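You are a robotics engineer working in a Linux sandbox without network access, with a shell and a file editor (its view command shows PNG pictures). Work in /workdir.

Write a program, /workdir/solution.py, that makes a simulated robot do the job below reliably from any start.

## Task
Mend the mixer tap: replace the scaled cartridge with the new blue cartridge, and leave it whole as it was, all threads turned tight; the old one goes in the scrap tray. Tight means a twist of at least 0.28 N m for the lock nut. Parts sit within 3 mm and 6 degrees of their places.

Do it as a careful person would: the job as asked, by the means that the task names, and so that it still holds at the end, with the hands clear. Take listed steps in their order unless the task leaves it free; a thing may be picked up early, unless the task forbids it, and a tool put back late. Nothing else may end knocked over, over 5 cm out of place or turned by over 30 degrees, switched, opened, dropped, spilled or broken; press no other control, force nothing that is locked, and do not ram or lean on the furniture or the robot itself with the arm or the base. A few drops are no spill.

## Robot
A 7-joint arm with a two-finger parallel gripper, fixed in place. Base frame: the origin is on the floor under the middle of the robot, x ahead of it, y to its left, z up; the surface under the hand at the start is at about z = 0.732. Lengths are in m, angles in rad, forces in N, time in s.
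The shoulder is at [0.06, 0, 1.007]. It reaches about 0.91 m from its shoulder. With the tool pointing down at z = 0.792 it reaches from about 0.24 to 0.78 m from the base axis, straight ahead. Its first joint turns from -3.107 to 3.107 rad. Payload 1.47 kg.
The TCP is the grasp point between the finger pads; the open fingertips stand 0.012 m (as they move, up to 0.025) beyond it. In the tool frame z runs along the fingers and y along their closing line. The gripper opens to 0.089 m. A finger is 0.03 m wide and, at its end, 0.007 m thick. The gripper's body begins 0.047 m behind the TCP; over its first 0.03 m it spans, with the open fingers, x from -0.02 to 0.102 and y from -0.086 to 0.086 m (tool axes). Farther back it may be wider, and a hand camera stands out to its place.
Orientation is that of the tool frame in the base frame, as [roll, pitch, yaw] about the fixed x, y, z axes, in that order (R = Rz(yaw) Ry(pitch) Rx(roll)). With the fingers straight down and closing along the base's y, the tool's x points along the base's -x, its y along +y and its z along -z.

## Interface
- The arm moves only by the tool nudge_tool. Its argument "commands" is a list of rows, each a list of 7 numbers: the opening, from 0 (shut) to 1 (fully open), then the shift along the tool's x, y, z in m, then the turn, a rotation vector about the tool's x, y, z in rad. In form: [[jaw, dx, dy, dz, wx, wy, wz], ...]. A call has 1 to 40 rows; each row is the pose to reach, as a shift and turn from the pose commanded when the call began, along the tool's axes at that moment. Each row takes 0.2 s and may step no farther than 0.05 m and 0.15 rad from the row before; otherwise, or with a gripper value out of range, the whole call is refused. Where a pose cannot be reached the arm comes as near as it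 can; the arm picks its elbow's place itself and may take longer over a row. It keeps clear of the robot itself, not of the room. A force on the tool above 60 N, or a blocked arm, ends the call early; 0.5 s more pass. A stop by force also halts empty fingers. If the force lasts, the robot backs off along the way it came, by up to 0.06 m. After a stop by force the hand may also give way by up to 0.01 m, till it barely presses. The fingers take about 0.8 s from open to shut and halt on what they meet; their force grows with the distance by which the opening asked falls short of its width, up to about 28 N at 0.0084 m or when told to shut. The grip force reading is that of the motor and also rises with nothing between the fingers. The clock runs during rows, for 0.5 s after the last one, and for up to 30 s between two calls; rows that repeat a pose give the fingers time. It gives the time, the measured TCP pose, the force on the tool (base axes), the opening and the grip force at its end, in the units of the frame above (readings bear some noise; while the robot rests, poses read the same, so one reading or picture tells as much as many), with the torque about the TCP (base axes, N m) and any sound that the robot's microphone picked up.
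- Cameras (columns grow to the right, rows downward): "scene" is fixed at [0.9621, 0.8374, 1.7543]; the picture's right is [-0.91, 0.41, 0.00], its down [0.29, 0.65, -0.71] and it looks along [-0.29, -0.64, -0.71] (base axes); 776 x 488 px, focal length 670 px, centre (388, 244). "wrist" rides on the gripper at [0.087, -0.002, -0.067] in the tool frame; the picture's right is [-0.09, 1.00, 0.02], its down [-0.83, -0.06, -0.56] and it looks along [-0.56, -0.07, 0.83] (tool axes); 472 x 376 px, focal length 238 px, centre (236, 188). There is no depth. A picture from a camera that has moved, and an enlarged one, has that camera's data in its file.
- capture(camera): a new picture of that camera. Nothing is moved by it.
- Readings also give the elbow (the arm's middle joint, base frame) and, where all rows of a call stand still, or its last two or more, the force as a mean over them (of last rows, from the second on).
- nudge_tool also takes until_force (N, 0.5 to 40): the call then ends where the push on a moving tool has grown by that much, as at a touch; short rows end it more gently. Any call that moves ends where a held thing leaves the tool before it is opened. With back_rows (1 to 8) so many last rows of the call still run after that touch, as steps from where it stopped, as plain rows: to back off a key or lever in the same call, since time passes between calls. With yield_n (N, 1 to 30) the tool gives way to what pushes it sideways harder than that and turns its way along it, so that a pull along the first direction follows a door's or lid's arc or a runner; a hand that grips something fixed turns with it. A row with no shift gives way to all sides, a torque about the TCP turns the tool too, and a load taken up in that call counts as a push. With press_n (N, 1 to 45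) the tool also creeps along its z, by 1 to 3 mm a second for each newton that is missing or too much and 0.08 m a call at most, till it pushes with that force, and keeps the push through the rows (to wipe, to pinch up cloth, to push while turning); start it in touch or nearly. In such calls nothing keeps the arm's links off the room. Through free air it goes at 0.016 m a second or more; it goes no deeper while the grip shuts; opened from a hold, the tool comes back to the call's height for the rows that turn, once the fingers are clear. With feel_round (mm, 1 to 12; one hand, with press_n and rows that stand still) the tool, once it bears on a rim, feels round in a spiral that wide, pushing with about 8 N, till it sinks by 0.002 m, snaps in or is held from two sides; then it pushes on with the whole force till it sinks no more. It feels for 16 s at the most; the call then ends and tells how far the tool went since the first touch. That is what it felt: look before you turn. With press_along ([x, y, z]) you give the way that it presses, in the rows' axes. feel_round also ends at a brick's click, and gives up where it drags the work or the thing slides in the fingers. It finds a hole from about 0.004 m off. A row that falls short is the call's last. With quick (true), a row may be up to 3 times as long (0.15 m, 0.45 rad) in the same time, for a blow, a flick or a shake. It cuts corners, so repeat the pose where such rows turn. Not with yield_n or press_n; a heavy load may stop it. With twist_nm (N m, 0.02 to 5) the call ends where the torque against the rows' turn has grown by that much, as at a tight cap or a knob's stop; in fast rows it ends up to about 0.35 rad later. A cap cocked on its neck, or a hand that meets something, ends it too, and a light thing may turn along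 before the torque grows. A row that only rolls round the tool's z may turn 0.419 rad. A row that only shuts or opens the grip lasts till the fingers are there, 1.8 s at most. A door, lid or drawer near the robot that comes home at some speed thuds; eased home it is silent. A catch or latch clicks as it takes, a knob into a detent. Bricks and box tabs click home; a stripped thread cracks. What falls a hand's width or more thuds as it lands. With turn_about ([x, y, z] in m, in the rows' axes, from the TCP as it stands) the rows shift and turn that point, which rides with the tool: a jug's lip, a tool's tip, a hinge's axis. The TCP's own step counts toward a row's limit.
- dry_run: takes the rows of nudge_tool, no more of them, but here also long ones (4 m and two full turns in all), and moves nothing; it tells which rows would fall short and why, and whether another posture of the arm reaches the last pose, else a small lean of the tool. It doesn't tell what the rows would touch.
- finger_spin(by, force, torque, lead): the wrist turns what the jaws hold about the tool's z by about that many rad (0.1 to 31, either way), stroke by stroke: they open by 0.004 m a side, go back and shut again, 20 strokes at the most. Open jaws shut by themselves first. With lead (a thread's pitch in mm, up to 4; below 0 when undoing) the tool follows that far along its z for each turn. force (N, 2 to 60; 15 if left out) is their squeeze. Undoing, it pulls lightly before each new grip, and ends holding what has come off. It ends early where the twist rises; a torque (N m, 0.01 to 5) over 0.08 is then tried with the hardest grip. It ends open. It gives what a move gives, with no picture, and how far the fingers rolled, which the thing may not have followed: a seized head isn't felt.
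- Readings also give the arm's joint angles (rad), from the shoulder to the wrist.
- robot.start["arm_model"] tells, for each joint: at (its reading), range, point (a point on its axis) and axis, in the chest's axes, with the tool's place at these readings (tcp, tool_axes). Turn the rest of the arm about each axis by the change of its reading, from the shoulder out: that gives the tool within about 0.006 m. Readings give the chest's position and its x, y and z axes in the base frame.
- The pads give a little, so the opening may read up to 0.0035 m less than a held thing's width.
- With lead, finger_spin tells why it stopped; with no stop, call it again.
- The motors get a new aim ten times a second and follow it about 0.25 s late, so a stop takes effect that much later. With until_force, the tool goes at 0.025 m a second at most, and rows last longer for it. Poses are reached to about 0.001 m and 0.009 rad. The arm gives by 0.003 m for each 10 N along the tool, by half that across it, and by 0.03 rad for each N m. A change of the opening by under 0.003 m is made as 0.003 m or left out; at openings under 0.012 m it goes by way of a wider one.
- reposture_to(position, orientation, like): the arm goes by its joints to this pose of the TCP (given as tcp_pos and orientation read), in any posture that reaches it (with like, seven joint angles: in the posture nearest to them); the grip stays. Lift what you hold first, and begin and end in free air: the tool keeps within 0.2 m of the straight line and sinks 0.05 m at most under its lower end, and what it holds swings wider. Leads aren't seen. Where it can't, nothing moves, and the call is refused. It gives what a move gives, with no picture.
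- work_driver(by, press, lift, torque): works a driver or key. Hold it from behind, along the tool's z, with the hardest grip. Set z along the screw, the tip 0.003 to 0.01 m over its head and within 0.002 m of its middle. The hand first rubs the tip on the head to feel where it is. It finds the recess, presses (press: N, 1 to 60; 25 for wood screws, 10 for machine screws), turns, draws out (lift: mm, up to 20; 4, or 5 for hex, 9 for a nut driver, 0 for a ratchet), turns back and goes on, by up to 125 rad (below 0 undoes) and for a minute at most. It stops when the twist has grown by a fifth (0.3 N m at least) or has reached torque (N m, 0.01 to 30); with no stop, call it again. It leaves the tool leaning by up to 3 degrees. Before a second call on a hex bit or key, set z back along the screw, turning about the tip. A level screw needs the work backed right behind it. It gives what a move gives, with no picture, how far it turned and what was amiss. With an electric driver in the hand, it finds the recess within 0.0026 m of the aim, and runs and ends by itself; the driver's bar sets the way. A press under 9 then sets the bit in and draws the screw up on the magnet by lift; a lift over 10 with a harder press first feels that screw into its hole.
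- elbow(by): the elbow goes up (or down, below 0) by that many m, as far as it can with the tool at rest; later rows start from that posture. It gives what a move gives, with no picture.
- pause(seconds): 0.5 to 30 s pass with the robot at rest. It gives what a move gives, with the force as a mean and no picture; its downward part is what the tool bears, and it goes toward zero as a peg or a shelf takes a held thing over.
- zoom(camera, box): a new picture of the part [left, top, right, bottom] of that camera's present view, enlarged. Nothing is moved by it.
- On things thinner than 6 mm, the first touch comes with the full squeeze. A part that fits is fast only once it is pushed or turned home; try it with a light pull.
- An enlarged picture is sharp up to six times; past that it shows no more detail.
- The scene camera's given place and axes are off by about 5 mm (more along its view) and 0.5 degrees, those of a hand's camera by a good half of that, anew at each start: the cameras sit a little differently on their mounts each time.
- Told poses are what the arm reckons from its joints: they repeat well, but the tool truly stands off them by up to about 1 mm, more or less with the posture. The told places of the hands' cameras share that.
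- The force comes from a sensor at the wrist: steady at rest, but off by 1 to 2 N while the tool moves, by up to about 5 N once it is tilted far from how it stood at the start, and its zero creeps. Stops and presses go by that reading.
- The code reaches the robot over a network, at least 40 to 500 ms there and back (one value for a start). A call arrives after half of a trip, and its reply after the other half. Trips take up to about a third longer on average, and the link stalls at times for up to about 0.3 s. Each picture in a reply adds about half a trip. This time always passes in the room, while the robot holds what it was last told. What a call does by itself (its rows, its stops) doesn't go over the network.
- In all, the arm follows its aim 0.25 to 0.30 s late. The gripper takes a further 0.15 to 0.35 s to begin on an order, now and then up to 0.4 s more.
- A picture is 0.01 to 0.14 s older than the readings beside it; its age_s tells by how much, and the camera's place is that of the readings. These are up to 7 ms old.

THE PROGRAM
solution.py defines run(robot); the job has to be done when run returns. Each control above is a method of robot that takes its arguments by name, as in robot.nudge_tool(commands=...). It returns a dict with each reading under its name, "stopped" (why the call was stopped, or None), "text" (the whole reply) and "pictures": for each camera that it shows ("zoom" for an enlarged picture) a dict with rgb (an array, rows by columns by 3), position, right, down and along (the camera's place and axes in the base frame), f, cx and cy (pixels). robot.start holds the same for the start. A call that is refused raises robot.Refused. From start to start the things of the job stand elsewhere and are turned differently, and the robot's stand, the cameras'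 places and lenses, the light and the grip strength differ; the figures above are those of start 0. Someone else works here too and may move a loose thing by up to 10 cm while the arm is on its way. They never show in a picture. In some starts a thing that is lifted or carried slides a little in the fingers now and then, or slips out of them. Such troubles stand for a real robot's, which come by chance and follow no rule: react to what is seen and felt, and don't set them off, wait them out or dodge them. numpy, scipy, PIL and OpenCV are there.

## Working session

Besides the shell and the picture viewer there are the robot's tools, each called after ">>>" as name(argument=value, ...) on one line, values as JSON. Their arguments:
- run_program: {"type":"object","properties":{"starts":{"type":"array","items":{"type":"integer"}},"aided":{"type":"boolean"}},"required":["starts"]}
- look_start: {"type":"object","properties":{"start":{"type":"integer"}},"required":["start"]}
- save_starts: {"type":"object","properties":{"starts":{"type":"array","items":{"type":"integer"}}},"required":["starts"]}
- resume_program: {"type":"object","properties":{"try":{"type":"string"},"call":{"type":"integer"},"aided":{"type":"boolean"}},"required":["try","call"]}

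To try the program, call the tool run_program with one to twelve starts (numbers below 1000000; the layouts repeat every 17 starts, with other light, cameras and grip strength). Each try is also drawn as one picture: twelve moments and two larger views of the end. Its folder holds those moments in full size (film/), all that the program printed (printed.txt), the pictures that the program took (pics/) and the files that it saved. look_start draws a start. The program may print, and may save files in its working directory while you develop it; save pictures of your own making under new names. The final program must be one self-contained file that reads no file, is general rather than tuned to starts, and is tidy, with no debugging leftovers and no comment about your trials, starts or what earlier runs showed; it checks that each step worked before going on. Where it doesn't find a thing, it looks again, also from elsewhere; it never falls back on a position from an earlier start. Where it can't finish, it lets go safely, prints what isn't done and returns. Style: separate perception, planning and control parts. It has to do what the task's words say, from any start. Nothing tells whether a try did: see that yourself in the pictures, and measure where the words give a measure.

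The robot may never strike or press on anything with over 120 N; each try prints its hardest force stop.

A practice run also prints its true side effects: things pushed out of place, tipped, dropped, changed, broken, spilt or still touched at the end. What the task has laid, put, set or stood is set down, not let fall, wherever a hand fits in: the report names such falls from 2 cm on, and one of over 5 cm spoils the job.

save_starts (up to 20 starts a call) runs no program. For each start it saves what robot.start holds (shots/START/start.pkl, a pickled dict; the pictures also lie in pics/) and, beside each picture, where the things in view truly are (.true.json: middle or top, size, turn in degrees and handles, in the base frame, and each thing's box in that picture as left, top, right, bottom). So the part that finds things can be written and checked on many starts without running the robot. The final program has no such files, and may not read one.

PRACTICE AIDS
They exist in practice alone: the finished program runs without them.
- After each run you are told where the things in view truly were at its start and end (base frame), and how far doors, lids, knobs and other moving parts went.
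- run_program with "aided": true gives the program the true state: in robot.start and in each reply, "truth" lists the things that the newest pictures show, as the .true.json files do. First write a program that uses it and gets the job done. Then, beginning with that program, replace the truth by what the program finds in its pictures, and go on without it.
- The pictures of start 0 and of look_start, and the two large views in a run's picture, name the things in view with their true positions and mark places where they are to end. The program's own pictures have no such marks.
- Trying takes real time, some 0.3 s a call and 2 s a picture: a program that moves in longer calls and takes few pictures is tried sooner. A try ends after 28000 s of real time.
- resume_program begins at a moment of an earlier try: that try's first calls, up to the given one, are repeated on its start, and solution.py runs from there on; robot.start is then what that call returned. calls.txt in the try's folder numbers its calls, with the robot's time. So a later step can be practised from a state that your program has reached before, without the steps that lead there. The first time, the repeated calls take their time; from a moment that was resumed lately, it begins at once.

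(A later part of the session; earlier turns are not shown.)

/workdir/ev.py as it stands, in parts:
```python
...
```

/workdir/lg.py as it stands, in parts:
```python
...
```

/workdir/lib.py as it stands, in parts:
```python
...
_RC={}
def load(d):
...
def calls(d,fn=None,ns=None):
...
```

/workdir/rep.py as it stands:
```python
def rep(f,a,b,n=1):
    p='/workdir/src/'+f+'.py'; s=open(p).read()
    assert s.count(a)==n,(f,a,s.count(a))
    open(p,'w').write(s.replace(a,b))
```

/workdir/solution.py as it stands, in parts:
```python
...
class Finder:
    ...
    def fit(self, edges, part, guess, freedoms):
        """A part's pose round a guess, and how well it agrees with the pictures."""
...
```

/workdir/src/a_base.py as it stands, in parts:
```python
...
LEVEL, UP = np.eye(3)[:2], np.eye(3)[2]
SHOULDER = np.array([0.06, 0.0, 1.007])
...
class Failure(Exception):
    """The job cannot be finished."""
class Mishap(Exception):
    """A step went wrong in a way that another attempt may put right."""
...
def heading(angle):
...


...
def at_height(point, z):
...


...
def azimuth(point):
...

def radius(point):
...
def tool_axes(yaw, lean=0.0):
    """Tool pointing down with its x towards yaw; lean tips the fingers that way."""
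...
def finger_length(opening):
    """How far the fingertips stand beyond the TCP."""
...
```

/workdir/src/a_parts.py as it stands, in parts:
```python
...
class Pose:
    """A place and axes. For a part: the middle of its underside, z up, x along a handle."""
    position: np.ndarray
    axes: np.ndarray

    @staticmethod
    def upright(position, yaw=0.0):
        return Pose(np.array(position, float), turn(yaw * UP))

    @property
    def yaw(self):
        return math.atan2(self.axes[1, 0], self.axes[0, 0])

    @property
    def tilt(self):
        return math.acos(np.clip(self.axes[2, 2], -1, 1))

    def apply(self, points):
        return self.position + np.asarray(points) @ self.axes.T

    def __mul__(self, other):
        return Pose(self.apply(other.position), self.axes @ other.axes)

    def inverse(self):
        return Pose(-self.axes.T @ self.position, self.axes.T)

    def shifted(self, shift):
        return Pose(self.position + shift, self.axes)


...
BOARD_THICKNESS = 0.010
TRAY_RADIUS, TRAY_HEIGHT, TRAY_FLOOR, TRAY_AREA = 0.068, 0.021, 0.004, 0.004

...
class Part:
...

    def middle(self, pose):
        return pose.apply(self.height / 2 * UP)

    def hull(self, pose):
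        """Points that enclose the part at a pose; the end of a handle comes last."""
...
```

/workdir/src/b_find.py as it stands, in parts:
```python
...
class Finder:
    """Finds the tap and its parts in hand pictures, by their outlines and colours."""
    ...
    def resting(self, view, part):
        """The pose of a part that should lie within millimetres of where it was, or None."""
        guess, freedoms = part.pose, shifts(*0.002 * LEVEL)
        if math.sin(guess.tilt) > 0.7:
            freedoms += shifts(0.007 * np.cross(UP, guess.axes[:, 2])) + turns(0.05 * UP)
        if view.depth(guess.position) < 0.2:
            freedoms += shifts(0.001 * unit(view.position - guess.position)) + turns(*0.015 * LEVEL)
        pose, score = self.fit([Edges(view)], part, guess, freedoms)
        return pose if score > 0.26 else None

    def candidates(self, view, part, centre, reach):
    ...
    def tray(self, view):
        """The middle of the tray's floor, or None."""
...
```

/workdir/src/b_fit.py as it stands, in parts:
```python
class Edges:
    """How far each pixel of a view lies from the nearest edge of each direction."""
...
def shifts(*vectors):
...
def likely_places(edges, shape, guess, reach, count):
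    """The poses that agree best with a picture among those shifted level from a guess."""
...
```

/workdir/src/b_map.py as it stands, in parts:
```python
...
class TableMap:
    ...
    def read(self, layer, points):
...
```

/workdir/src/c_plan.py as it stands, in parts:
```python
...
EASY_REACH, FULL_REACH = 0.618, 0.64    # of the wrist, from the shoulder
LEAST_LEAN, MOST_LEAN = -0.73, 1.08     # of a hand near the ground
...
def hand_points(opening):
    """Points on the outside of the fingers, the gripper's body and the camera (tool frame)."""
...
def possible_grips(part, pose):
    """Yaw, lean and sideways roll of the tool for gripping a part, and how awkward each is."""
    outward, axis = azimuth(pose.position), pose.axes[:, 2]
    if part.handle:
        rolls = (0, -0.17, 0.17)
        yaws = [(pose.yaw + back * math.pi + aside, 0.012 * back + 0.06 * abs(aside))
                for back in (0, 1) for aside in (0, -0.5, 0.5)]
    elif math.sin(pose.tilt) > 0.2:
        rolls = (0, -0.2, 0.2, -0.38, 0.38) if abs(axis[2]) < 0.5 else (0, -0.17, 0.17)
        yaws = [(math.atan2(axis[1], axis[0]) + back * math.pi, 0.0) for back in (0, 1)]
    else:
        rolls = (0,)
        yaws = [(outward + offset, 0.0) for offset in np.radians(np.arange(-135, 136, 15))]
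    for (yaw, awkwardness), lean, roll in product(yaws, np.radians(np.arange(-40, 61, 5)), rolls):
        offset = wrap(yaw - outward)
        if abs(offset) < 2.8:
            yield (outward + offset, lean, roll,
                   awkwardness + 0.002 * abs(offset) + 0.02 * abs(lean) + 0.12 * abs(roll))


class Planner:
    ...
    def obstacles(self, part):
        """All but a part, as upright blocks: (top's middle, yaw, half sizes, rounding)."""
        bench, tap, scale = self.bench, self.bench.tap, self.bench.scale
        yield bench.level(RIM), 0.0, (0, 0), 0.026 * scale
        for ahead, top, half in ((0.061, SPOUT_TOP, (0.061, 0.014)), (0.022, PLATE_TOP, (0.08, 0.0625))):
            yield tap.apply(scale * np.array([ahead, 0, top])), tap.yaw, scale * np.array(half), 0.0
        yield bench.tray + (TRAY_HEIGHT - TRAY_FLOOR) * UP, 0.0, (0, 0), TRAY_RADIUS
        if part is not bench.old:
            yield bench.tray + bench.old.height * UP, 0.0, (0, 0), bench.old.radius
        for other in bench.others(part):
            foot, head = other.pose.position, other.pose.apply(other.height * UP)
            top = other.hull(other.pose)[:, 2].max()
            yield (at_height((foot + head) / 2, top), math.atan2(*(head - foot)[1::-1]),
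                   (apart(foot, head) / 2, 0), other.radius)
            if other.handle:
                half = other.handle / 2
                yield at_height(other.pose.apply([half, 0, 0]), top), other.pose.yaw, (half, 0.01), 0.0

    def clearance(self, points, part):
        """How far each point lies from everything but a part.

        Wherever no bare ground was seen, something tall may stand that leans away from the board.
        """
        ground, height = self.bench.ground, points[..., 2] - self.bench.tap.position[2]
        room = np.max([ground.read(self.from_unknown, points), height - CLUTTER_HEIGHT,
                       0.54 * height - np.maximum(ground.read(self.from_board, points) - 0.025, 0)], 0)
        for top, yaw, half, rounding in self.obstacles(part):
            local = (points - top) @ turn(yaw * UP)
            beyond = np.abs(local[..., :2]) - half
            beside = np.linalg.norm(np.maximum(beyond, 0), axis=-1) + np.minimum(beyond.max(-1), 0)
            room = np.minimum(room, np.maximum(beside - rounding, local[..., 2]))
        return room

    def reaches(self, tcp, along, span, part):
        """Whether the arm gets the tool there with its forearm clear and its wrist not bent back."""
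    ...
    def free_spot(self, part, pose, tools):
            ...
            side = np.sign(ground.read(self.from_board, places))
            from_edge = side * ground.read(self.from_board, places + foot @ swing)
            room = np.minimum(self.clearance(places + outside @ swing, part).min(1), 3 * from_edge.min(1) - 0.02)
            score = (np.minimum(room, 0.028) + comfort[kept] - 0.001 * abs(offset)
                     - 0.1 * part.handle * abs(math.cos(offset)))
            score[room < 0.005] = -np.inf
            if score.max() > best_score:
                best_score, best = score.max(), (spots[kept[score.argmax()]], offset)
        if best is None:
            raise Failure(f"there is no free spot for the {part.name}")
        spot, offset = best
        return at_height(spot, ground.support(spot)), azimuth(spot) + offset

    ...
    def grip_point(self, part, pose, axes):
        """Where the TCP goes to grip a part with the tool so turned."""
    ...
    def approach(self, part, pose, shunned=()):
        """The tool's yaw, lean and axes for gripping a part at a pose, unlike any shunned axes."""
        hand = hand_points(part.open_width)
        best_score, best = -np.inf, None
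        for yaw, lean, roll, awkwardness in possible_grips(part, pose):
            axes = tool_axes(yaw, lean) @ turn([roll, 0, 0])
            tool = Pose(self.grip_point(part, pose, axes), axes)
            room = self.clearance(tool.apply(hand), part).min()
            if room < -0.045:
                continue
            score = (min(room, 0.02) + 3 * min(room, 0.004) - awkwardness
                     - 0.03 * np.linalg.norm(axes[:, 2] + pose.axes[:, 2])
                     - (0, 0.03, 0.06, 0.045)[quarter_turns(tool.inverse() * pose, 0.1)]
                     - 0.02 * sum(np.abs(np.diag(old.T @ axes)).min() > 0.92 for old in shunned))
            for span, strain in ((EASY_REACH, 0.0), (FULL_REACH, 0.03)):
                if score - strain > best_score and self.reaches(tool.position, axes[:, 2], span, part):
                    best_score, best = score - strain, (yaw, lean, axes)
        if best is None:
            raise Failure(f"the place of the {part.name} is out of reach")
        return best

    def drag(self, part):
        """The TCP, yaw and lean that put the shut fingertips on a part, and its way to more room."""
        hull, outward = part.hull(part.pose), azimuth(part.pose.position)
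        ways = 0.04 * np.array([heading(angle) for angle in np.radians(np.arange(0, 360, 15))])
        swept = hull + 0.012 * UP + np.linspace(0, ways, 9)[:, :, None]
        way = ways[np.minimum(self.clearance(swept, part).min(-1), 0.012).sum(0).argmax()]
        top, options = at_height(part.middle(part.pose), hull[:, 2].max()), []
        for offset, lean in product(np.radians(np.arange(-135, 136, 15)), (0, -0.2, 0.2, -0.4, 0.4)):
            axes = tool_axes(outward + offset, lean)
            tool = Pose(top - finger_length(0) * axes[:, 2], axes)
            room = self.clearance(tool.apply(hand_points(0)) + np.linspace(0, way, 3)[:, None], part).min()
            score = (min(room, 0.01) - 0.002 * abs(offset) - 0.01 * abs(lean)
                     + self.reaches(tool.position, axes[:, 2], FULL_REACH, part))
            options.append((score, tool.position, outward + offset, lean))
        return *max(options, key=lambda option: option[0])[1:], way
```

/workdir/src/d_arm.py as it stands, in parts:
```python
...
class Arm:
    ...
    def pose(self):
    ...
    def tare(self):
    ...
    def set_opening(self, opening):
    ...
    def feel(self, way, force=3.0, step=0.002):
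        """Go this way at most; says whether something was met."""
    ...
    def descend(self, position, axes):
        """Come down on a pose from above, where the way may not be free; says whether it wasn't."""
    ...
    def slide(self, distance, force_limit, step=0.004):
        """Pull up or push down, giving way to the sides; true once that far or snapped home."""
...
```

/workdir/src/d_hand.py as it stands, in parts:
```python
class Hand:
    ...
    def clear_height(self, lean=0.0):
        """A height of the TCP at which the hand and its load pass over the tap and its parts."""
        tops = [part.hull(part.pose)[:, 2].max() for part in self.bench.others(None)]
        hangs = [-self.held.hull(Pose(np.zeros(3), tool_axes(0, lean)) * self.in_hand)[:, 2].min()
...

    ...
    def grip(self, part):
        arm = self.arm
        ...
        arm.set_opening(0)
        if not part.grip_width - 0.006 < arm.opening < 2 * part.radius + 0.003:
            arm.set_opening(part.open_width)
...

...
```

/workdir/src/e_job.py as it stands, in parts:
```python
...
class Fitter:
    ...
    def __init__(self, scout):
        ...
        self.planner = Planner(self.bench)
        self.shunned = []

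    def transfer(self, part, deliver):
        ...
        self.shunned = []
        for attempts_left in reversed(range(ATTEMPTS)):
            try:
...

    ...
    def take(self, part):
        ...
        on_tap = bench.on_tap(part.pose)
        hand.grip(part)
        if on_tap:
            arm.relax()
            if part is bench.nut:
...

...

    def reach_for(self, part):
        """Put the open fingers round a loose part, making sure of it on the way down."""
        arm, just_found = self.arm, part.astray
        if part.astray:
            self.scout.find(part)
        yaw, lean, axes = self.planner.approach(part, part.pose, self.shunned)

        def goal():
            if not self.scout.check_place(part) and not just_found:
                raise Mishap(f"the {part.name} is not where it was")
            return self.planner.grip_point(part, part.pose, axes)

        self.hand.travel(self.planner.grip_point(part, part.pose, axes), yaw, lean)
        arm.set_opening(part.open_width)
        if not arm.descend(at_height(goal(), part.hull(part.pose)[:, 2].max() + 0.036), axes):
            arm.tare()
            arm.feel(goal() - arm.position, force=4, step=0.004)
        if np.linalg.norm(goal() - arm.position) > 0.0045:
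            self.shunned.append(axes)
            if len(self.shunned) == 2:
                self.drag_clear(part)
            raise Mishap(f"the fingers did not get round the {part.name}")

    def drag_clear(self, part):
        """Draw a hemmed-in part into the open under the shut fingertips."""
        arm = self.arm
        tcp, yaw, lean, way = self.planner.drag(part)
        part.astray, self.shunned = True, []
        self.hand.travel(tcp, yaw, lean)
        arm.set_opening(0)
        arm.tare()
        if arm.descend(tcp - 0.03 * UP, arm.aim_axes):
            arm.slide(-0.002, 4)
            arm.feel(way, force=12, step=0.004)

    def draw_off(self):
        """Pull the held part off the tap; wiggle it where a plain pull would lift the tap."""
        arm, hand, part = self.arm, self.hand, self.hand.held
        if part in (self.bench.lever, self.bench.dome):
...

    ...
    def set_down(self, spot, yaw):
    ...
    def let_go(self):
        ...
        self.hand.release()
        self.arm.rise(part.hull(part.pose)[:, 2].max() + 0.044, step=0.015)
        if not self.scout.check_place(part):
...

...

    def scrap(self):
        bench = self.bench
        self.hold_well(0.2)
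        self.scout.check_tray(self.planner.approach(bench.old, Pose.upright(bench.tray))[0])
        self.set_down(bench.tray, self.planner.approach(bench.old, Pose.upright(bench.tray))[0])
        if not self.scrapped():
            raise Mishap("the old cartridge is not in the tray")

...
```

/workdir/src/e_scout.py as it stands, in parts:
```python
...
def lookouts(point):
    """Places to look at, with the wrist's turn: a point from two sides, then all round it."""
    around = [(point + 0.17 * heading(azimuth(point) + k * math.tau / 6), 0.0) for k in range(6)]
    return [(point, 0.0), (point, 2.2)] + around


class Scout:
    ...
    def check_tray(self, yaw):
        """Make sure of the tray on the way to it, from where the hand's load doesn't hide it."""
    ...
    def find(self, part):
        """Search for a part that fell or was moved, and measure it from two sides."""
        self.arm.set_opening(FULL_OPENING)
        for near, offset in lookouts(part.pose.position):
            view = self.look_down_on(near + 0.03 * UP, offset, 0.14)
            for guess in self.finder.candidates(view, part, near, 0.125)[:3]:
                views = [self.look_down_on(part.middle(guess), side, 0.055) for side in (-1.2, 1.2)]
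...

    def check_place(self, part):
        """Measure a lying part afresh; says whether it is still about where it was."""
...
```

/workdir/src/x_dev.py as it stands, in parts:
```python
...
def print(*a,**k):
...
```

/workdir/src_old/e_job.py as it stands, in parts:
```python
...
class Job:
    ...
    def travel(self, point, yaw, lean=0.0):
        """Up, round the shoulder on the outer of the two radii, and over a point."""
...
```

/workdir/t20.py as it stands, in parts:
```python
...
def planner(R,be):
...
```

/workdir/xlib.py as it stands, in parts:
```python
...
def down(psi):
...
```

```bash
cd /workdir && python3 - <<'E'
from rep import rep
s=open('src/c_plan.py').read()
s=s[:s.index('\n    def drag(self')]+'''
    def drag_way(self, part):
        """Where to drag a part: into the open, in from far out, and off its side onto its foot."""
        ways = 0.04 * np.array([heading(angle) for angle in np.radians(np.arange(0, 360, 15))])
        swept = part.hull(part.pose) + 0.012 * UP + np.linspace(0, ways, 9)[:, :, None]
        out = np.linalg.norm((part.pose.position + ways - SHOULDER)[:, :2], axis=1)
        score = (np.minimum(self.clearance(swept, part).min(-1), 0.012).mean(0)
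                 - 0.1 * np.maximum(out - 0.72, 0) - 0.1 * ways @ part.pose.axes[:, 2])
        return ways[score.argmax()]

    def drag_pose(self, part, way):
        """The TCP, yaw and lean that put the shut fingertips on a part to drag it."""
        top = at_height(part.middle(part.pose), part.hull(part.pose)[:16, 2].max())
        hand, outward = hand_points(0), azimuth(top)
        best_score, best = -np.inf, None
        for offset, lean in product(np.radians(np.arange(-135, 136, 15)), np.arange(-0.4, MOST_LEAN, 0.2)):
            axes = tool_axes(outward + offset, lean)
            tool = Pose(top - finger_length(0) * axes[:, 2], axes)
            room = self.clearance(tool.apply(hand) + np.linspace(0, way, 3)[:, None], part).min()
            score = min(room, 0.01) - 0.002 * abs(offset) - 0.01 * abs(lean)
            if score > best_score and self.reaches(tool.position, axes[:, 2], FULL_REACH, part):
                best_score, best = score, (tool.position, outward + offset, lean)
        if best is None:
            raise Failure(f"the {part.name} is out of reach")
        return best
'''
open('src/c_plan.py','w').write(s)
rep('c_plan', '''        """The tool's yaw, lean and axes for gripping a part at a pose, unlike any shunned axes."""''',
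 '''        """The tool's yaw, lean and axes for gripping a part, unlike any shunned axes, or None."""''')
rep('c_plan', '''        if best is None:
            raise Failure(f"the place of the {part.name} is out of reach")
        return best
''', '''        return best

    def tray_yaw(self):
        """The tool's yaw for standing the old cartridge in the tray."""
        grip = self.approach(self.bench.old, Pose.upright(self.bench.tray))
        if grip is None:
            raise Failure("the scrap tray is out of reach")
        return grip[0]
''')
rep('c_plan', '''                for back in (0, 1) for aside in (0, -0.5, 0.5)]
''', '''                for back in (0, 1) for aside in (0, -0.5, 0.5) if abs(pose.axes[2, 1]) < 0.8]
''')
rep('e_job', '''        self.scout.check_tray(self.planner.approach(bench.old, Pose.upright(bench.tray))[0])
        self.set_down(bench.tray, self.planner.approach(bench.old, Pose.upright(bench.tray))[0])
''', '''        self.scout.check_tray(self.planner.tray_yaw())
        self.set_down(self.bench.tray, self.planner.tray_yaw())
''')
rep('e_job', '''    def scrap(self):
        bench = self.bench
''', '''    def scrap(self):
''')
s=open('src/e_job.py').read()
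a=s.index('    def reach_for(self, part):'); b=s.index('    def draw_off(self):')
s=s[:a]+'''    def reach_for(self, part):
        """Put the open fingers round a loose part, making sure of it on the way down."""
        arm, just_found = self.arm, part.astray
        if part.astray:
            self.scout.find(part)
        grip = self.planner.approach(part, part.pose, self.failed_grips)
        if grip is None or len(self.failed_grips) > 1:
            self.drag_clear(part)
            raise Mishap(f"the {part.name} lay where the fingers could not take it")
        yaw, lean, axes = grip

        def goal():
            if not self.scout.check_place(part) and not just_found:
                raise Mishap(f"the {part.name} is not where it was")
            return self.planner.grip_point(part, part.pose, axes)

        self.hand.travel(self.planner.grip_point(part, part.pose, axes), yaw, lean)
        arm.set_opening(part.open_width)
        if not arm.descend(at_height(goal(), part.top + 0.036), axes):
            arm.tare()
            arm.feel(goal() - arm.position, force=4, step=0.004)
        self.failed_grips.append(axes)
        if np.linalg.norm(goal() - arm.position) > 0.0045:
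            raise Mishap(f"the fingers did not get round the {part.name}")

    def drag_clear(self, part):
        """Draw a part that can't be gripped to a better place, under the shut fingertips."""
        arm, way = self.arm, self.planner.drag_way(part)
        tcp, yaw, lean = self.planner.drag_pose(part, way)
        part.astray, self.failed_grips = True, []
        self.hand.travel(tcp, yaw, lean)
        arm.set_opening(0)
        arm.tare()
        if arm.descend(tcp + 0.025 * UP, arm.aim_axes) or arm.feel(-0.045 * UP):
            arm.slide(-0.002, 4)
            arm.feel(way, force=12, step=0.004)

'''+s[b:]
s=s.replace('self.shunned','self.failed_grips').replace('failed_grips','tried_grips')
open('src/e_job.py','w').write(s)
rep('e_job', '''        self.tried_grips = []
        for attempts_left''', '''        for attempts_left''')
rep('e_job', '''        hand.grip(part)
        if on_tap:''', '''        hand.grip(part)
        self.tried_grips = []
        if on_tap:''')
rep('e_job', "part.hull(part.pose)[:, 2].max() + 0.044", "part.top + 0.044")
rep('d_hand', "tops = [part.hull(part.pose)[:, 2].max() for", "tops = [part.top for")
rep('d_hand', "2 * part.radius + 0.003", "2 * part.radius + 0.0018")
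rep('c_plan', '''            top = other.hull(other.pose)[:, 2].max()
            yield (at_height((foot + head) / 2, top), math''', '''            yield (at_height((foot + head) / 2, other.top), math''')
rep('c_plan', "[half, 0, 0]), top), other", "[half, 0, 0]), other.top), other")
rep('a_parts', '''    def middle(self, pose):
''', '''    @property
    def top(self):
        return self.hull(self.pose)[:, 2].max()

    def middle(self, pose):
''')
# tray as a floor and a ring wall
rep('c_plan', '''        yield bench.tray + (TRAY_HEIGHT - TRAY_FLOOR) * UP, 0.0, (0, 0), TRAY_RADIUS
''', '''        yield bench.tray, 0.0, (0, 0), TRAY_RADIUS
''')
rep('c_plan', '''        for top, yaw, half, rounding in self.obstacles(part):
''', '''        local = points - self.bench.tray
        from_wall = abs(np.linalg.norm(local[..., :2], axis=-1) - TRAY_RADIUS + 0.012) - 0.012
        room = np.minimum(room, np.maximum(from_wall, local[..., 2] - TRAY_WALL))
        for top, yaw, half, rounding in self.obstacles(part):
''')
rep('a_parts', "TRAY_RADIUS, TRAY_HEIGHT, TRAY_FLOOR, TRAY_AREA = 0.068, 0.021, 0.004, 0.004", "TRAY_RADIUS, TRAY_WALL, TRAY_FLOOR, TRAY_AREA = 0.068, 0.017, 0.004, 0.004")
rep('e_scout', '''    around = [(point + 0.17 * heading(azimuth(point) + k * math.tau / 6), 0.0) for k in range(6)]
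    return [(point, 0.0), (point, 2.2)] + around
''', '''    around = [point + 0.16 * ring * heading(azimuth(point) + k * math.tau / 6 / ring)
              for ring in (1, 2) for k in range(6 * ring)]
    return [(point, 0.0), (point, 2.2)] + [(place, 0.0) for place in around if 0.35 < radius(place) < 0.9]
''')
rep('e_scout', "near, 0.125)[:3]", "near, 0.125)[:4]")
E
grep -n "TRAY_HEIGHT" src/*.py; grep -h "set_opening<grip" runs/0[45]*/log.txt | head -0; python3 - <<'E'
import glob,re,pickle
# grip reading minus 2*radius for all takes
import numpy as np
out={}
for f in sorted(glob.glob('/workdir/runs/0[45]*/rec.pkl')):
    R=pickle.load(open(f,'rb'))
    if not R['states']: continue
    s=R['states'][0]['bench']['scale']
    for l in open(f[:-7]+'log.txt'):
        if 'set_opening<grip' in l:
            w=float(re.search(r' w (\S+)',l)[1])
            k=min((0.052,0.046,0.0416,0.025),key=lambda g:abs(g*s-0.001-w)); out.setdefault(k,[]).append((w-k*s)*1000)
for k,v in out.items(): print(k,len(v),np.sort(v)[[0,1,len(v)//2,-5,-4,-3,-2,-1]].round(1))
E
```

```text
0.025 87 [-24.6 -24.6  -0.1   0.1   0.2   0.2   0.7   6.7]
0.052 96 [-0.7 -0.6  0.1  2.9 17.2 17.8 17.8 18.2]
0.046 85 [-0.6 -0.6 -0.1  0.2  0.2  0.3  0.4  0.7]
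0.0416 266 [-1.5 -1.5 -0.5  0.2  0.2  0.2  0.2  0.3]
```

```bash
cd /workdir && python3 - <<'E'
from rep import rep
rep('c_plan', '''        ways = 0.04 * np.array([heading(angle) for angle in np.radians(np.arange(0, 360, 15))])
''', '''        ways = np.array([far * heading(k * math.tau / 24) for far in (0.04, 0.015) for k in range(24)])
''')
rep('c_plan', '''        score = (np.minimum(self.clearance(swept, part).min(-1), 0.012).mean(0)
                 - 0.1 * np.maximum(out - 0.72, 0) - 0.1 * ways @ part.pose.axes[:, 2])
''', '''        room = np.minimum(self.clearance(swept, part).min(-1), 0.012)
        score = room.mean(0) + room[-1] - 0.1 * np.maximum(out - 0.72, 0) - 0.1 * ways @ part.pose.axes[:, 2]
''')
E
for s in 413 414 417 418 419; do echo $s $(grep STATE runs/059_start$s/log.txt | awk '{print $2":"$4}' | tr '\n' ' '); done; python3 mkres.py 059_start413:@134:1 059_start414:@95:1 059_start418:@95:1 059_start419:@66:1 059_start417:@578:1; sed -i 's/^def run(robot):$/def run(robot):/' solution.py
```

```text
413 44:0 72:0 105:1 134:1 154:1 228:2 303:3 387:3
414 43:0 69:0 95:0
417 43:0 71:1 97:1 130:2 214:3 277:4 298:4 317:4 433:4 540:5 549:5 578:5 598:5 618:5 638:5 660:5 684:5 706:5 726:5
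418 43:0 69:0 95:0
419 43:0 66:0
059_start413 call 134
059_start414 call 95
059_start418 call 95
059_start419 call 66
059_start417 call 578
```

>>> resume_program(try="059_start413", call=134, aided=true)

```text
start 413: the program ran to its end; ended at 445 s after 86 calls; force stops 0; side effects: none; picture: runs/060_start413/film.png
truly, at the start (base frame, m): blue cartridge middle [0.448, 0.565, 0.786], turned 48.0 degrees; cover dome middle [0.622, 0.349, 0.873], turned -167.0 degrees; tap lever middle [0.614, 0.383, 0.899], turned -167.0 degrees; scrap tray top [0.67, 0.197, 0.748], turned -58.0 degrees; mixer tap leaflet middle [0.403, 0.24, 0.866], turned 122.0 degrees; mixer tap middle [0.615, 0.38, 0.803], turned -167.0 degrees; scrap tray middle [0.67, 0.197, 0.755], turned -58.0 degrees; green work board middle [0.616, 0.399, 0.739], turned 123.0 degrees
truly, at the end (base frame, m): blue cartridge middle [0.448, 0.565, 0.786], turned 48.0 degrees; lock nut middle [0.622, 0.349, 0.867], turned -124.0 degrees; cover dome middle [0.61, -0.037, 0.744], turned -105.0 degrees; tap lever middle [0.492, 0.423, 0.757], turned 24.0 degrees; scaled cartridge middle [0.623, 0.349, 0.86], turned -166.0 degrees; scrap tray top [0.669, 0.196, 0.748], turned -59.0 degrees; mixer tap middle [0.615, 0.38, 0.803], turned -166.0 degrees; mixer tap leaflet middle [0.403, 0.24, 0.866], turned 122.0 degrees; scrap tray middle [0.669, 0.196, 0.755], turned -59.0 degrees; green work board middle [0.616, 0.399, 0.739], turned 123.0 degrees
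151 mishap: the fingers did not get round the dome 
165 mishap: the fingers did not get round the dome 
179 mishap: the dome lay where the fingers could not take it 
Stopped: test over. Not done: take off the dome.
```

>>> resume_program(try="059_start414", call=95, aided=true)

```text
start 414: the program ran to its end; ended at 325 s after 56 calls; force stops 0; side effects: none; picture: runs/061_start414/film.png
truly, at the start (base frame, m): blue cartridge middle [0.235, 0.718, 0.783], turned 178.0 degrees; cover dome middle [0.366, 0.542, 0.865], turned -131.0 degrees; tap lever middle [0.341, 0.564, 0.889], turned -131.0 degrees; scrap tray top [0.515, 0.435, 0.747], turned -110.0 degrees; mixer tap leaflet middle [0.29, 0.307, 0.866], turned 146.0 degrees; scrap tray middle [0.515, 0.435, 0.754], turned -110.0 degrees; mixer tap middle [0.343, 0.562, 0.799], turned -131.0 degrees
truly, at the end (base frame, m): blue cartridge middle [0.235, 0.718, 0.783], turned 178.0 degrees; cover dome middle [0.366, 0.542, 0.865], turned -131.0 degrees; tap lever middle [0.041, 0.572, 0.745], turned 89.0 degrees; scaled cartridge middle [0.366, 0.542, 0.853], turned -131.0 degrees; scrap tray top [0.515, 0.435, 0.747], turned -110.0 degrees; mixer tap middle [0.343, 0.562, 0.799], turned -131.0 degrees; mixer tap leaflet middle [0.29, 0.307, 0.866], turned 146.0 degrees; green work board middle [0.38, 0.581, 0.739], turned 146.0 degrees; scrap tray middle [0.515, 0.435, 0.754], turned -110.0 degrees
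Stopped: test over. Not done: take off the lever.
```

>>> resume_program(try="059_start418", call=95, aided=true)

```text
start 418: the program ran to its end; ended at 754 s after 106 calls; force stops 0; side effects: none; picture: runs/062_start418/film.png
truly, at the start (base frame, m): blue cartridge middle [0.342, 0.667, 0.778], turned 169.0 degrees; cover dome middle [0.456, 0.48, 0.863], turned -153.0 degrees; tap lever middle [0.44, 0.511, 0.888], turned -153.0 degrees; scrap tray top [0.542, 0.291, 0.741], turned -32.0 degrees; mixer tap leaflet middle [0.229, 0.354, 0.86], turned 124.0 degrees
truly, at the end (base frame, m): blue cartridge middle [0.342, 0.667, 0.778], turned 169.0 degrees; cover dome middle [0.456, 0.48, 0.863], turned -153.0 degrees; tap lever middle [0.541, 0.686, 0.739], turned -145.0 degrees; scaled cartridge middle [0.456, 0.48, 0.851], turned -153.0 degrees; scrap tray top [0.542, 0.291, 0.741], turned -32.0 degrees; mixer tap middle [0.441, 0.508, 0.795], turned -153.0 degrees; mixer tap leaflet middle [0.229, 0.354, 0.86], turned 124.0 degrees; green work board middle [0.457, 0.509, 0.732], turned 126.0 degrees; scrap tray middle [0.542, 0.291, 0.748], turned -32.0 degrees
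solution.py:522: RuntimeWarning: overflow encountered in square
  met = inside / (1 + sample(self.distance, pixels) ** 2 / reach) ** 2
  ~~~~~~~~~^^^^^^
  File "solution.py", line 1665, in take
    self.reach_for(part)
    ~~~~~~~~~~~~~~^^^^^^
  File "solution.py", line 1697, in reach_for
    grip = self.planner.approach(part, part.pose, self.tried_grips)
  File "solution.py", line 2126, in w
    r=f(self,*a,**k); after(self,r,b,*a); return r
                      ~~~~~^^^^^^^^^^^^^
  File "solution.py", line 2144, in <lambda>
    hook(Planner,'approach',lambda s,r,b,part,pose,*a:spy.note('approach',part.name,np.degrees([r[0]-azimuth(pose.position),r[1],r[2][2,1]]).round()))
                                                                                                ~^^^
TypeError: 'NoneType' object is not subscriptable
```

>>> resume_program(try="059_start419", call=66, aided=true)

```text
start 419: the program ran to its end; ended at 197 s after 21 calls; force stops 0; side effects: none; picture: runs/063_start419/film.png
truly, at the start (base frame, m): blue cartridge middle [0.655, 0.139, 0.778], turned 59.0 degrees; cover dome middle [0.609, -0.033, 0.86], turned -174.0 degrees; tap lever middle [0.606, -0.001, 0.884], turned -174.0 degrees; scrap tray top [0.593, -0.213, 0.743], turned -27.0 degrees; mixer tap leaflet middle [0.377, -0.069, 0.861], turned 86.0 degrees; scrap tray middle [0.593, -0.213, 0.75], turned -27.0 degrees; mixer tap middle [0.606, -0.003, 0.794], turned -174.0 degrees
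truly, at the end (base frame, m): blue cartridge middle [0.655, 0.139, 0.778], turned 59.0 degrees; cover dome middle [0.609, -0.033, 0.86], turned -174.0 degrees; tap lever middle [0.731, -0.009, 0.755], turned -95.0 degrees; scaled cartridge middle [0.609, -0.033, 0.848], turned -174.0 degrees; scrap tray top [0.593, -0.213, 0.743], turned -27.0 degrees; mixer tap middle [0.606, -0.003, 0.794], turned -174.0 degrees; green work board middle [0.646, -0.018, 0.734], turned 89.0 degrees; mixer tap leaflet middle [0.377, -0.069, 0.861], turned 86.0 degrees; scrap tray middle [0.593, -0.213, 0.75], turned -27.0 degrees
  ~~~~~~~~~^^^^^^
  File "solution.py", line 1665, in take
    self.reach_for(part)
    ~~~~~~~~~~~~~~^^^^^^
  File "solution.py", line 1697, in reach_for
    grip = self.planner.approach(part, part.pose, self.tried_grips)
  File "solution.py", line 2126, in w
    r=f(self,*a,**k); after(self,r,b,*a); return r
                      ~~~~~^^^^^^^^^^^^^
  File "solution.py", line 2144, in <lambda>
    hook(Planner,'approach',lambda s,r,b,part,pose,*a:spy.note('approach',part.name,np.degrees([r[0]-azimuth(pose.position),r[1],r[2][2,1]]).round()))
                                                                                                ~^^^
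TypeError: 'NoneType' object is not subscriptable
```

```bash
cd /workdir && python3 - <<'E'
from rep import rep
rep('x_dev', "np.degrees([r[0]-azimuth(pose.position),r[1],r[2][2,1]]).round()))", "np.degrees([r[0]-azimuth(pose.position),r[1],r[2][2,1]]).round() if r else 'no grip'))")
rep('b_fit', "cv2.DIST_L2, 5) for k in range(self.DIRECTIONS)])", "cv2.DIST_L2, 5) for k in range(self.DIRECTIONS)]).clip(0, 1000)")
E
python3 ev.py 062_start418 | cut -c1-90 | awk 'NR<14 || /T/' | head -48; python3 mkres.py 059_start418:@95:1 059_start419:@66:1 059_start417:@578:1
```

```text
100 cand 505 467 755 t96 y-75 s38 T 701 588 739 t179
104 any None s27 T 717 601 739 t179
108 any None s11 T 733 622 739 t179
112 any None s21 T 744 645 739 t179
114 cand 455 478 859 t6 y35 s33 T 746 657 739 t179
119 any None s46 T 747 685 739 t179
121 cand s16 T 745 0 739 t179
123 cand 503 467 745 t92 y-75 s35 T 742 710 739 t179
127 any None s26 T 732 730 739 t179
129 cand 457 485 874 t2 y-5 s51 T 724 741 739 t179
133 any None s47 T 709 756 739 t179
137 any None s21 T 687 770 739 t179
141 any None s14 T 662 778 739 t179
145 any None s27 T 636 779 739 t179
147 cand 406 201 756 t116 y-70 s30 T 622 777 739 t179
151 any None s12 T 602 771 739 t179
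155 any None s14 T 581 758 739 t179
159 any None s22 T 562 740 739 t179
163 any None s12 T 549 719 739 t179
165 cand 586 210 754 t92 y37 s31 T 544 705 739 t179
169 any None s18 T 541 686 739 t179
173 any None s18 T 541 686 739 t179
177 any None s17 T 541 686 739 t179
179 cand 719 364 743 t88 y36 s40 T 541 686 739 t179
183 any None s20 T 541 686 739 t179
187 any None s15 T 541 686 739 t179
191 any None s12 T 541 686 739 t179
195 any None s22 T 541 686 739 t179
197 cand 517 711 742 t1 y2 s40 T 541 686 739 t179
201 any 521 715 750 t179 y-55 s43 T 541 686 739 t179
059_start418 call 95
059_start419 call 66
059_start417 call 578
```

>>> resume_program(try="059_start419", call=66, aided=true)

```text
start 419: the program ran to its end; ended at 479 s after 117 calls; force stops 0; side effects: none; picture: runs/064_start419/film.png
truly, at the start (base frame, m): blue cartridge middle [0.655, 0.139, 0.778], turned 59.0 degrees; cover dome middle [0.609, -0.033, 0.86], turned -174.0 degrees; tap lever middle [0.606, -0.001, 0.884], turned -174.0 degrees; scrap tray top [0.593, -0.213, 0.743], turned -27.0 degrees; mixer tap leaflet middle [0.377, -0.069, 0.861], turned 86.0 degrees; scrap tray middle [0.593, -0.213, 0.75], turned -27.0 degrees; mixer tap middle [0.606, -0.003, 0.794], turned -174.0 degrees
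truly, at the end (base frame, m): blue cartridge middle [0.655, 0.139, 0.778], turned 59.0 degrees; cover dome middle [0.609, -0.033, 0.86], turned -174.0 degrees; tap lever middle [0.718, -0.108, 0.751], turned 168.0 degrees; scaled cartridge middle [0.609, -0.033, 0.848], turned -174.0 degrees; scrap tray top [0.593, -0.213, 0.743], turned -27.0 degrees; mixer tap middle [0.606, -0.003, 0.794], turned -174.0 degrees; green work board middle [0.646, -0.018, 0.734], turned 89.0 degrees; mixer tap leaflet middle [0.377, -0.069, 0.861], turned 86.0 degrees; scrap tray middle [0.593, -0.213, 0.75], turned -27.0 degrees
121 mishap: the lever lay where the fingers could not take it 
143 mishap: the lever lay where the fingers could not take it 
Stopped: test over. Not done: take off the lever.
```

```bash
cd /workdir && python3 ev.py 064_start419 | cut -c1-90; python3 lg.py 064_start419 112 122;  python3 lg.py 064_start419 136 144; grep -n "sample" -A12 src/b_dots.py | head -40
```

```text
71 cand 539 25 748 t115 y170 s49 T 731 -9 755 t90
75 any None s23 T 731 -9 755 t90
79 any None s22 T 731 -9 755 t90
83 any None s50 T 731 -9 755 t90
87 any None s13 T 731 -9 755 t90
89 cand 608 -29 866 t9 y4 s59 T 731 -9 755 t90
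94 any None s49 T 731 -9 755 t90
98 any None s18 T 731 -9 755 t90
102 any None s20 T 731 -9 755 t90
106 any None s14 T 731 -9 755 t90
108 cand 737 -41 747 t87 y-62 s45 T 731 -9 755 t90
112 any 740 -41 759 t90 y84 s48 T 731 -9 755 t90
112 approach no grip
121 MISHAP the lay where the fingers could not take it
127 cand 650 -60 749 t89 y6 s39 T 730 -9 755 t90
131 any None s22 T 730 -9 755 t90
135 any 740 -42 759 t90 y85 s46 T 730 -9 755 t90
135 approach no grip
143   feel<drag_clear [2.6, 0.1, 5.9] 0.0 1.091  
143 MISHAP the lay where the fingers could not take it
149 cand 766 -43 735 t2 y102 s62 T 759 -10 751 t0
153 any 766 -41 739 t0 y102 s69 T 759 -10 751 t0
153 approach [106. -15. 0.]
157 rest 766 -41 739 t0 y102 s63 T 759 -10 751 t0
160 rest 765 -42 737 t0 y102 s74 T 759 -10 751 t0
162 rest 765 -42 737 t0 y101 s63 T 759 -10 751 t0
163   set_opening<grip [0.2, 0.5, 0.1] 0.0425 1.1051  
168 ih 4 0 30 t165 y-0 s64 T 759 -10 927 t0
168 spot [-118. -90. 0.] r 0.6669 [90. 0.]
170 ih 4 0 30 t165 y-0 s63 T 718 -107 922 t0
174 ih 4 0 30 t165 y0 s64 T 717 -108 777 t0
178 rest 711 -140 737 t0 y77 s77 T 718 -108 751 t0
182 tap 609 -33 738 t0 y95 s50
# 112 any_way_up lever 740.4 -41.7 759.8 tilt 90.5 yaw 84.9 sc 48 47 47 47 TRUE [0.731, -0.009, 0.755] tilt 90
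# 112 approach lever no grip
113 sweep<travel 729.1 -40.4 933.3 F 0 1 0 Tz 0.0 w 88.7  
114 set_opening<drag_clear 729.3 -40.5 934.3 F 0 1 0 Tz 0.0 w 0.0  
115 descend<drag_clear 729.3 -40.5 934.3 F 0 1 0 Tz 0.0 w 0.0  
116 feel<descend 729.4 -41.2 830.9 F 0 1 0 Tz 0.0 w 0.0  
117 feel<drag_clear 729.9 -40.7 804.7 F 0 1 1 Tz 0.0 w 0.0 stopped in row 16: force; the commanded 
118 slide<drag_clear 730.0 -40.8 804.7 F 0 2 3 Tz 0.01 w 0.0  
119 slide<drag_clear 729.9 -40.7 804.6 F 1 1 4 Tz 0.01 w 0.0  
120 slide<drag_clear 730.1 -40.6 804.6 F 0 0 4 Tz 0.01 w 0.0  
121 feel<drag_clear 740.4 -42.2 804.5 F 1 0 2 Tz 0.0 w 0.0 stopped in row 5: force; the commanded p
# 121 MISHAP the lever lay where the fingers could not take it
122 back_out<transfer 740.0 -41.1 817.9 F 0 1 0 Tz 0.0 w 0.0  
136 sweep<travel 728.3 -40.7 934.6 F 0 1 0 Tz 0.01 w 88.7  
137 set_opening<drag_clear 728.8 -40.6 934.9 F 0 1 0 Tz 0.01 w 0.0  
138 descend<drag_clear 729.6 -41.5 934.9 F 0 1 0 Tz 0.01 w 0.0  
139 feel<descend 729.2 -41.0 829.6 F 0 1 0 Tz 0.01 w 0.0  
140 feel<drag_clear 729.7 -40.9 804.3 F 0 0 1 Tz 0.01 w 0.0 stopped in row 16: force; the commanded 
141 slide<drag_clear 729.8 -40.9 804.3 F 2 1 3 Tz 0.0 w 0.0  
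142 slide<drag_clear 729.9 -40.9 804.3 F 0 1 4 Tz 0.01 w 0.0  
143 feel<drag_clear 768.7 -52.4 805.7 F 3 0 6 Tz 0.01 w 0.0  
# 143 MISHAP the lever lay where the fingers could not take it
144 back_out<transfer 768.6 -52.1 815.6 F 0 1 0 Tz 0.01 w 0.0  
50:def sample(image, pixels):
51:    """Bilinear samples of an image at an array of (column, row) places."""
52-    grid = np.asarray(pixels, np.float32).reshape(-1, 2)
53-    width = 1024
54-    padded = np.zeros((-(-len(grid) // width) * width, 2), np.float32)
55-    padded[:len(grid)] = grid
56-    values = cv2.remap(image, padded.reshape(-1, width, 2), None, cv2.INTER_LINEAR,
57-                       borderMode=cv2.BORDER_REPLICATE)
58-    values = values.reshape((-1,) + image.shape[2:])[:len(grid)]
59-    return values.reshape(np.shape(pixels)[:-1] + image.shape[2:])
60-
61-
62-def blur(image, sigma):
63-    return cv2.GaussianBlur(np.asarray(image, np.float32), (0, 0), sigma)
--
85:        rgb = sample(smooth, pixels)
86-        lit = (view.holds(pixels) & (rgb.max(-1) > 70)).astype(np.float32)
87-        green = np.clip(log_chroma(rgb)[..., 0], -0.3, 0.25) * lit
88-        inside, inside_count = total(green, (53, 27)), total(lit, (53, 27))
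89-        border = total(green, (69, 41)) - total(green, (59, 31))
90-        border_count = total(lit, (69, 41)) - total(lit, (59, 31))
91-        score = ((inside / (inside_count + 1) - border / (border_count + 1))
92-                 * np.minimum(inside_count / 1000, 1) * np.minimum(border_count / 500, 1))
93-        score[(distance < 0.35) | (distance > 0.9)] = 0
94-        peak = np.unravel_index(np.argmax(score), score.shape)
95-        if score[peak] > best_score:
96-            best_score, best = score[peak], Pose.upright(points[peak], angle)
97-    return best
```

```bash
cd /workdir && python3 - <<'E'
from rep import rep
rep('e_job', "arm.feel(way, force=12, step=0.004)", "arm.feel(way, force=20, step=0.004)")
rep('b_find', '''        """The pose of a part that should lie within millimetres of where it was, or None."""
        guess, freedoms = part.pose, shifts(*0.002 * LEVEL)
''', '''        """The pose of a part that should lie about where it was, or None."""
        edges, guess, freedoms = Edges(view), part.pose, shifts(*0.002 * LEVEL)
''')
rep('b_find', '''        pose, score = self.fit([Edges(view)], part, guess, freedoms)
        return pose if score > 0.26 else None
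''', '''        pose, score = self.fit([edges], part, guess, freedoms)
        if score < 0.45:
            guess = likely_places(edges, self.shapes[part], guess, 0.03, 1)[0][0]
            nearby, nearby_score = self.fit([edges], part, guess, freedoms)
            if nearby_score > 0.45:
                return nearby
        return pose if score > 0.26 else None
''')
rep('e_scout', "for near, offset in lookouts(part.pose.position):", "for near, offset in 2 * lookouts(part.pose.position):")
E
cat > t37.py <<'E'
from lib import *
import lib,glob,re,sys,time
from multiprocessing import Pool
cv2.setNumThreads(1)
def cases(d):
    T={}
    for l in open(f'runs/{d}/log.txt'):
        m=re.match(r'# (\d+) resting .* sc (\d+).* TRUE \[(.*)\] tilt (\d+)',l)
        if m and int(m[2])<46: T[int(m[1])]=(np.array(eval(m[3])),int(m[4]),m[2])
    out=[]
    if not T: return out
    for n,be,(view,part),res in calls(d,'resting',T):
        c,t,s=T[n]; p=Finder(be).resting(view,part)
        def e(p): return None if p is None else round(np.linalg.norm(p.apply([0.0355*be.scale*bool(part.handle),0,part.height*(.55 if part.handle else .5)])-c)*1000)
        out.append((d,n,part.name[:5],t,s,e(res),e(p)))
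    lib._RC.clear()
    return out
if __name__=='__main__':
    ds=[d[5:-8] for d in sorted(glob.glob('runs/0[3-9]*/rec.pkl'))]
    A=[x for o in Pool(2).map(cases,ds,1) for x in o]
    for x in A:
        if x[-1]!=x[-2] and (None in x or abs(x[-1]-x[-2])>1): print(*x)
    print(len(A))
E
timeout 500 python3 t37.py; python3 mkres.py 059_start418:@95:1 059_start419:@66:1 059_start417:@578:1
```

```text
030_start0 240 new c 0 38 44 None
030_start0 245 new c 0 37 44 None
030_start0 250 new c 0 40 46 None
030_start0 258 new c 0 44 46 None
030_start0 260 new c 0 39 46 None
030_start0 270 new c 0 40 46 None
030_start0 280 new c 0 39 45 None
030_start0 288 new c 0 40 45 None
030_start0 290 new c 0 41 46 None
030_start0 300 new c 0 40 45 None
030_start0 310 new c 0 44 46 None
036_start319 285 nut 0 34 None 2
036_start319 328 nut 0 20 None 1
040_start318 227 dome 90 24 None 1
040_start318 265 dome 90 19 None 142
040_start318 289 dome 90 19 None 138
043_start329 102 dome 21 29 4 7
043_start331 561 lever 0 7 None 1
048_start334 143 dome 180 25 None 16
048_start334 185 dome 180 28 16 None
88
059_start418 call 95
059_start419 call 66
059_start417 call 578
```

>>> resume_program(try="059_start418", call=95, aided=true)

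```text
start 418: the program ran to its end; ended at 1484 s after 279 calls; force stops 0; side effects: none; picture: runs/065_start418/film.png
truly, at the start (base frame, m): blue cartridge middle [0.342, 0.667, 0.778], turned 169.0 degrees; cover dome middle [0.456, 0.48, 0.863], turned -153.0 degrees; tap lever middle [0.44, 0.511, 0.888], turned -153.0 degrees; scrap tray top [0.542, 0.291, 0.741], turned -32.0 degrees; mixer tap leaflet middle [0.229, 0.354, 0.86], turned 124.0 degrees
truly, at the end (base frame, m): blue cartridge middle [0.342, 0.667, 0.778], turned 169.0 degrees; cover dome middle [0.456, 0.48, 0.863], turned -153.0 degrees; tap lever middle [0.541, 0.686, 0.739], turned -145.0 degrees; scaled cartridge middle [0.456, 0.48, 0.851], turned -153.0 degrees; scrap tray top [0.542, 0.291, 0.741], turned -32.0 degrees; mixer tap middle [0.441, 0.508, 0.795], turned -153.0 degrees; green work board middle [0.457, 0.509, 0.732], turned 126.0 degrees; mixer tap leaflet middle [0.229, 0.354, 0.86], turned 124.0 degrees; scrap tray middle [0.542, 0.291, 0.748], turned -32.0 degrees
129 mishap: the fingers did not get round the lever 
136 mishap: the lever is not where it was 
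353 mishap: the arm was stopped on its way 
356 mishap: the arm was stopped on its way 
359 mishap: the arm was stopped on its way 
362 mishap: the arm was stopped on its way 
365 mishap: the arm was stopped on its way 
368 mishap: the arm was stopped on its way 
371 mishap: the arm was stopped on its way 
Stopped: the arm was stopped on its way. Not done: take off the lever.
```

```bash
cd /workdir && python3 ev.py 065_start418 95 140 | cut -c1-90;  python3 ev.py 065_start418 140 345 | grep cand | cut -c1-90; python3 ev.py 065_start418 345 356; grep -E "^(35[0-6]) " runs/065_start418/log.txt | cut -c1-330
```

```text
100 cand 502 467 753 t98 y32 s38 T 701 588 739 t179
104 any None s20 T 716 0 739 t179
108 any None s19 T 732 620 739 t179
112 any None s22 T 742 641 739 t179
114 cand 451 477 880 t10 y1 s39 T 745 652 739 t179
119 any 450 478 873 t141 y120 s37 T 748 678 739 t179
119 approach [69. 55. 0.]
124 rest 449 478 876 t142 y120 s40 T 746 695 739 t179
127 rest 450 478 876 t142 y120 s40 T 745 699 739 t179
129 rest 449 478 876 t142 y120 s38 T 744 704 739 t179
129 MISHAP the fingers did not get round the
131 approach [69. 0. 0.]
136 rest None s28 T 739 717 739 t179
136 MISHAP the is not where it was
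141 cand 457 484 886 t17 y-11 s45 T 734 727 739 t179
155 cand 387 526 776 t96 y-92 s38 T 672 775 739 t179
170 cand 456 483 862 t15 y-3 s48 T 585 761 739 t179
176 cand 420 564 757 t92 y-86 s47 T 561 739 739 t179
190 cand 371 519 756 t88 y-61 s48 T 541 686 739 t179
208 cand 285 221 760 t120 y-84 s29 T 541 686 739 t179
222 cand 420 203 771 t120 y-77 s38 T 541 686 739 t179
232 cand 479 472 826 t13 y-9 s38 T 541 686 739 t179
246 cand 221 731 746 t88 y-50 s40 T 541 686 739 t179
260 cand 306 793 741 t91 y-143 s38 T 541 686 739 t179
278 cand 31 452 782 t119 y-74 s42 T 541 686 739 t179
296 cand 119 341 770 t131 y-69 s36 T 541 686 739 t179
314 cand 315 124 752 t87 y26 s29 T 541 686 739 t179
324 cand 523 213 753 t99 y44 s35 T 541 686 739 t179
334 cand 717 358 764 t97 y49 s37 T 541 686 739 t179
344 cand 717 364 746 t85 y33 s36 T 541 686 739 t179
348 any None s18 T 541 686 739 t179
352 any None s14 T 541 686 739 t179
353   sweep<look_down_on [0.4, -1.2, 0.0] 0.0887 1.2119 out of reach, approached as far as the arm can: ro
353 MISHAP the arm was stopped on its way
354   back_out<transfer [0.3, -1.1, -0.1] 0.0887 1.212 out of reach, approached as far as the arm can: ro
356   sweep<look_down_on [0.3, -1.1, -0.1] 0.0887 1.213 out of reach, approached as far as the arm can: ro
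356 MISHAP the arm was stopped on its way
350 zoom look_at<look_down_on<find<reach_for t None p None F None T None w None e 0  J None
351 nudge sweep<look_down_on<find<reach_for t 1442.5 p [0.6016, 0.3008, 1.0694] F [0.4, -0.9, -0.2] T [0.13, 0.05, 0.04] w 0.0887 e 1.1689  J [2.829, -0.988, -1.546, 1.122, -0.859, 1.653, -0.792]
352 zoom look_at<look_down_on<find<reach_for t None p None F None T None w None e 0  J None
353 nudge sweep<look_down_on<find<reach_for t 1453.8 p [0.4582, 0.4722, 1.0694] F [0.4, -1.2, 0.0] T [0.15, 0.05, 0.07] w 0.0887 e 1.2119 out of reach, approached as far as the arm can: row 9 (row 9: joint 1 at its end (1 is at the shoulder); short J [3.058, -0.787, -1.625, 1.415, -0.894, 1.41, 0.429]
354 nudge back_out<transfer<transfer t 1455.4 p [0.4604, 0.4716, 1.0759] F [0.3, -1.1, -0.1] T [0.16, 0.03, 0.06] w 0.0887 e 1.212 out of reach, approached as far as the arm can: row 2 (row 2: joint 1 at its end (1 is at the shoulder); short J [3.067, -0.784, -1.627, 1.391, -0.888, 1.426, 0.419]
355 nudge set_opening<find<reach_for<take t 1456.9 p [0.4603, 0.4716, 1.0758] F [0.3, -1.2, -0.1] T [0.17, 0.03, 0.06] w 0.0887 e 1.212  J [3.067, -0.784, -1.627, 1.391, -0.888, 1.426, 0.419]
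356 nudge sweep<look_down_on<find<reach_for t 1458.2 p [0.4589, 0.472, 1.075] F [0.3, -1.1, -0.1] T [0.16, 0.01, 0.07] w 0.0887 e 1.213 out of reach, approached as far as the arm can: row 1 (row 1: joint 1 at its end (1 is at the shoulder); short J [3.054, -0.782, -1.62, 1.41, -0.89, 1.41, 0.435]
```

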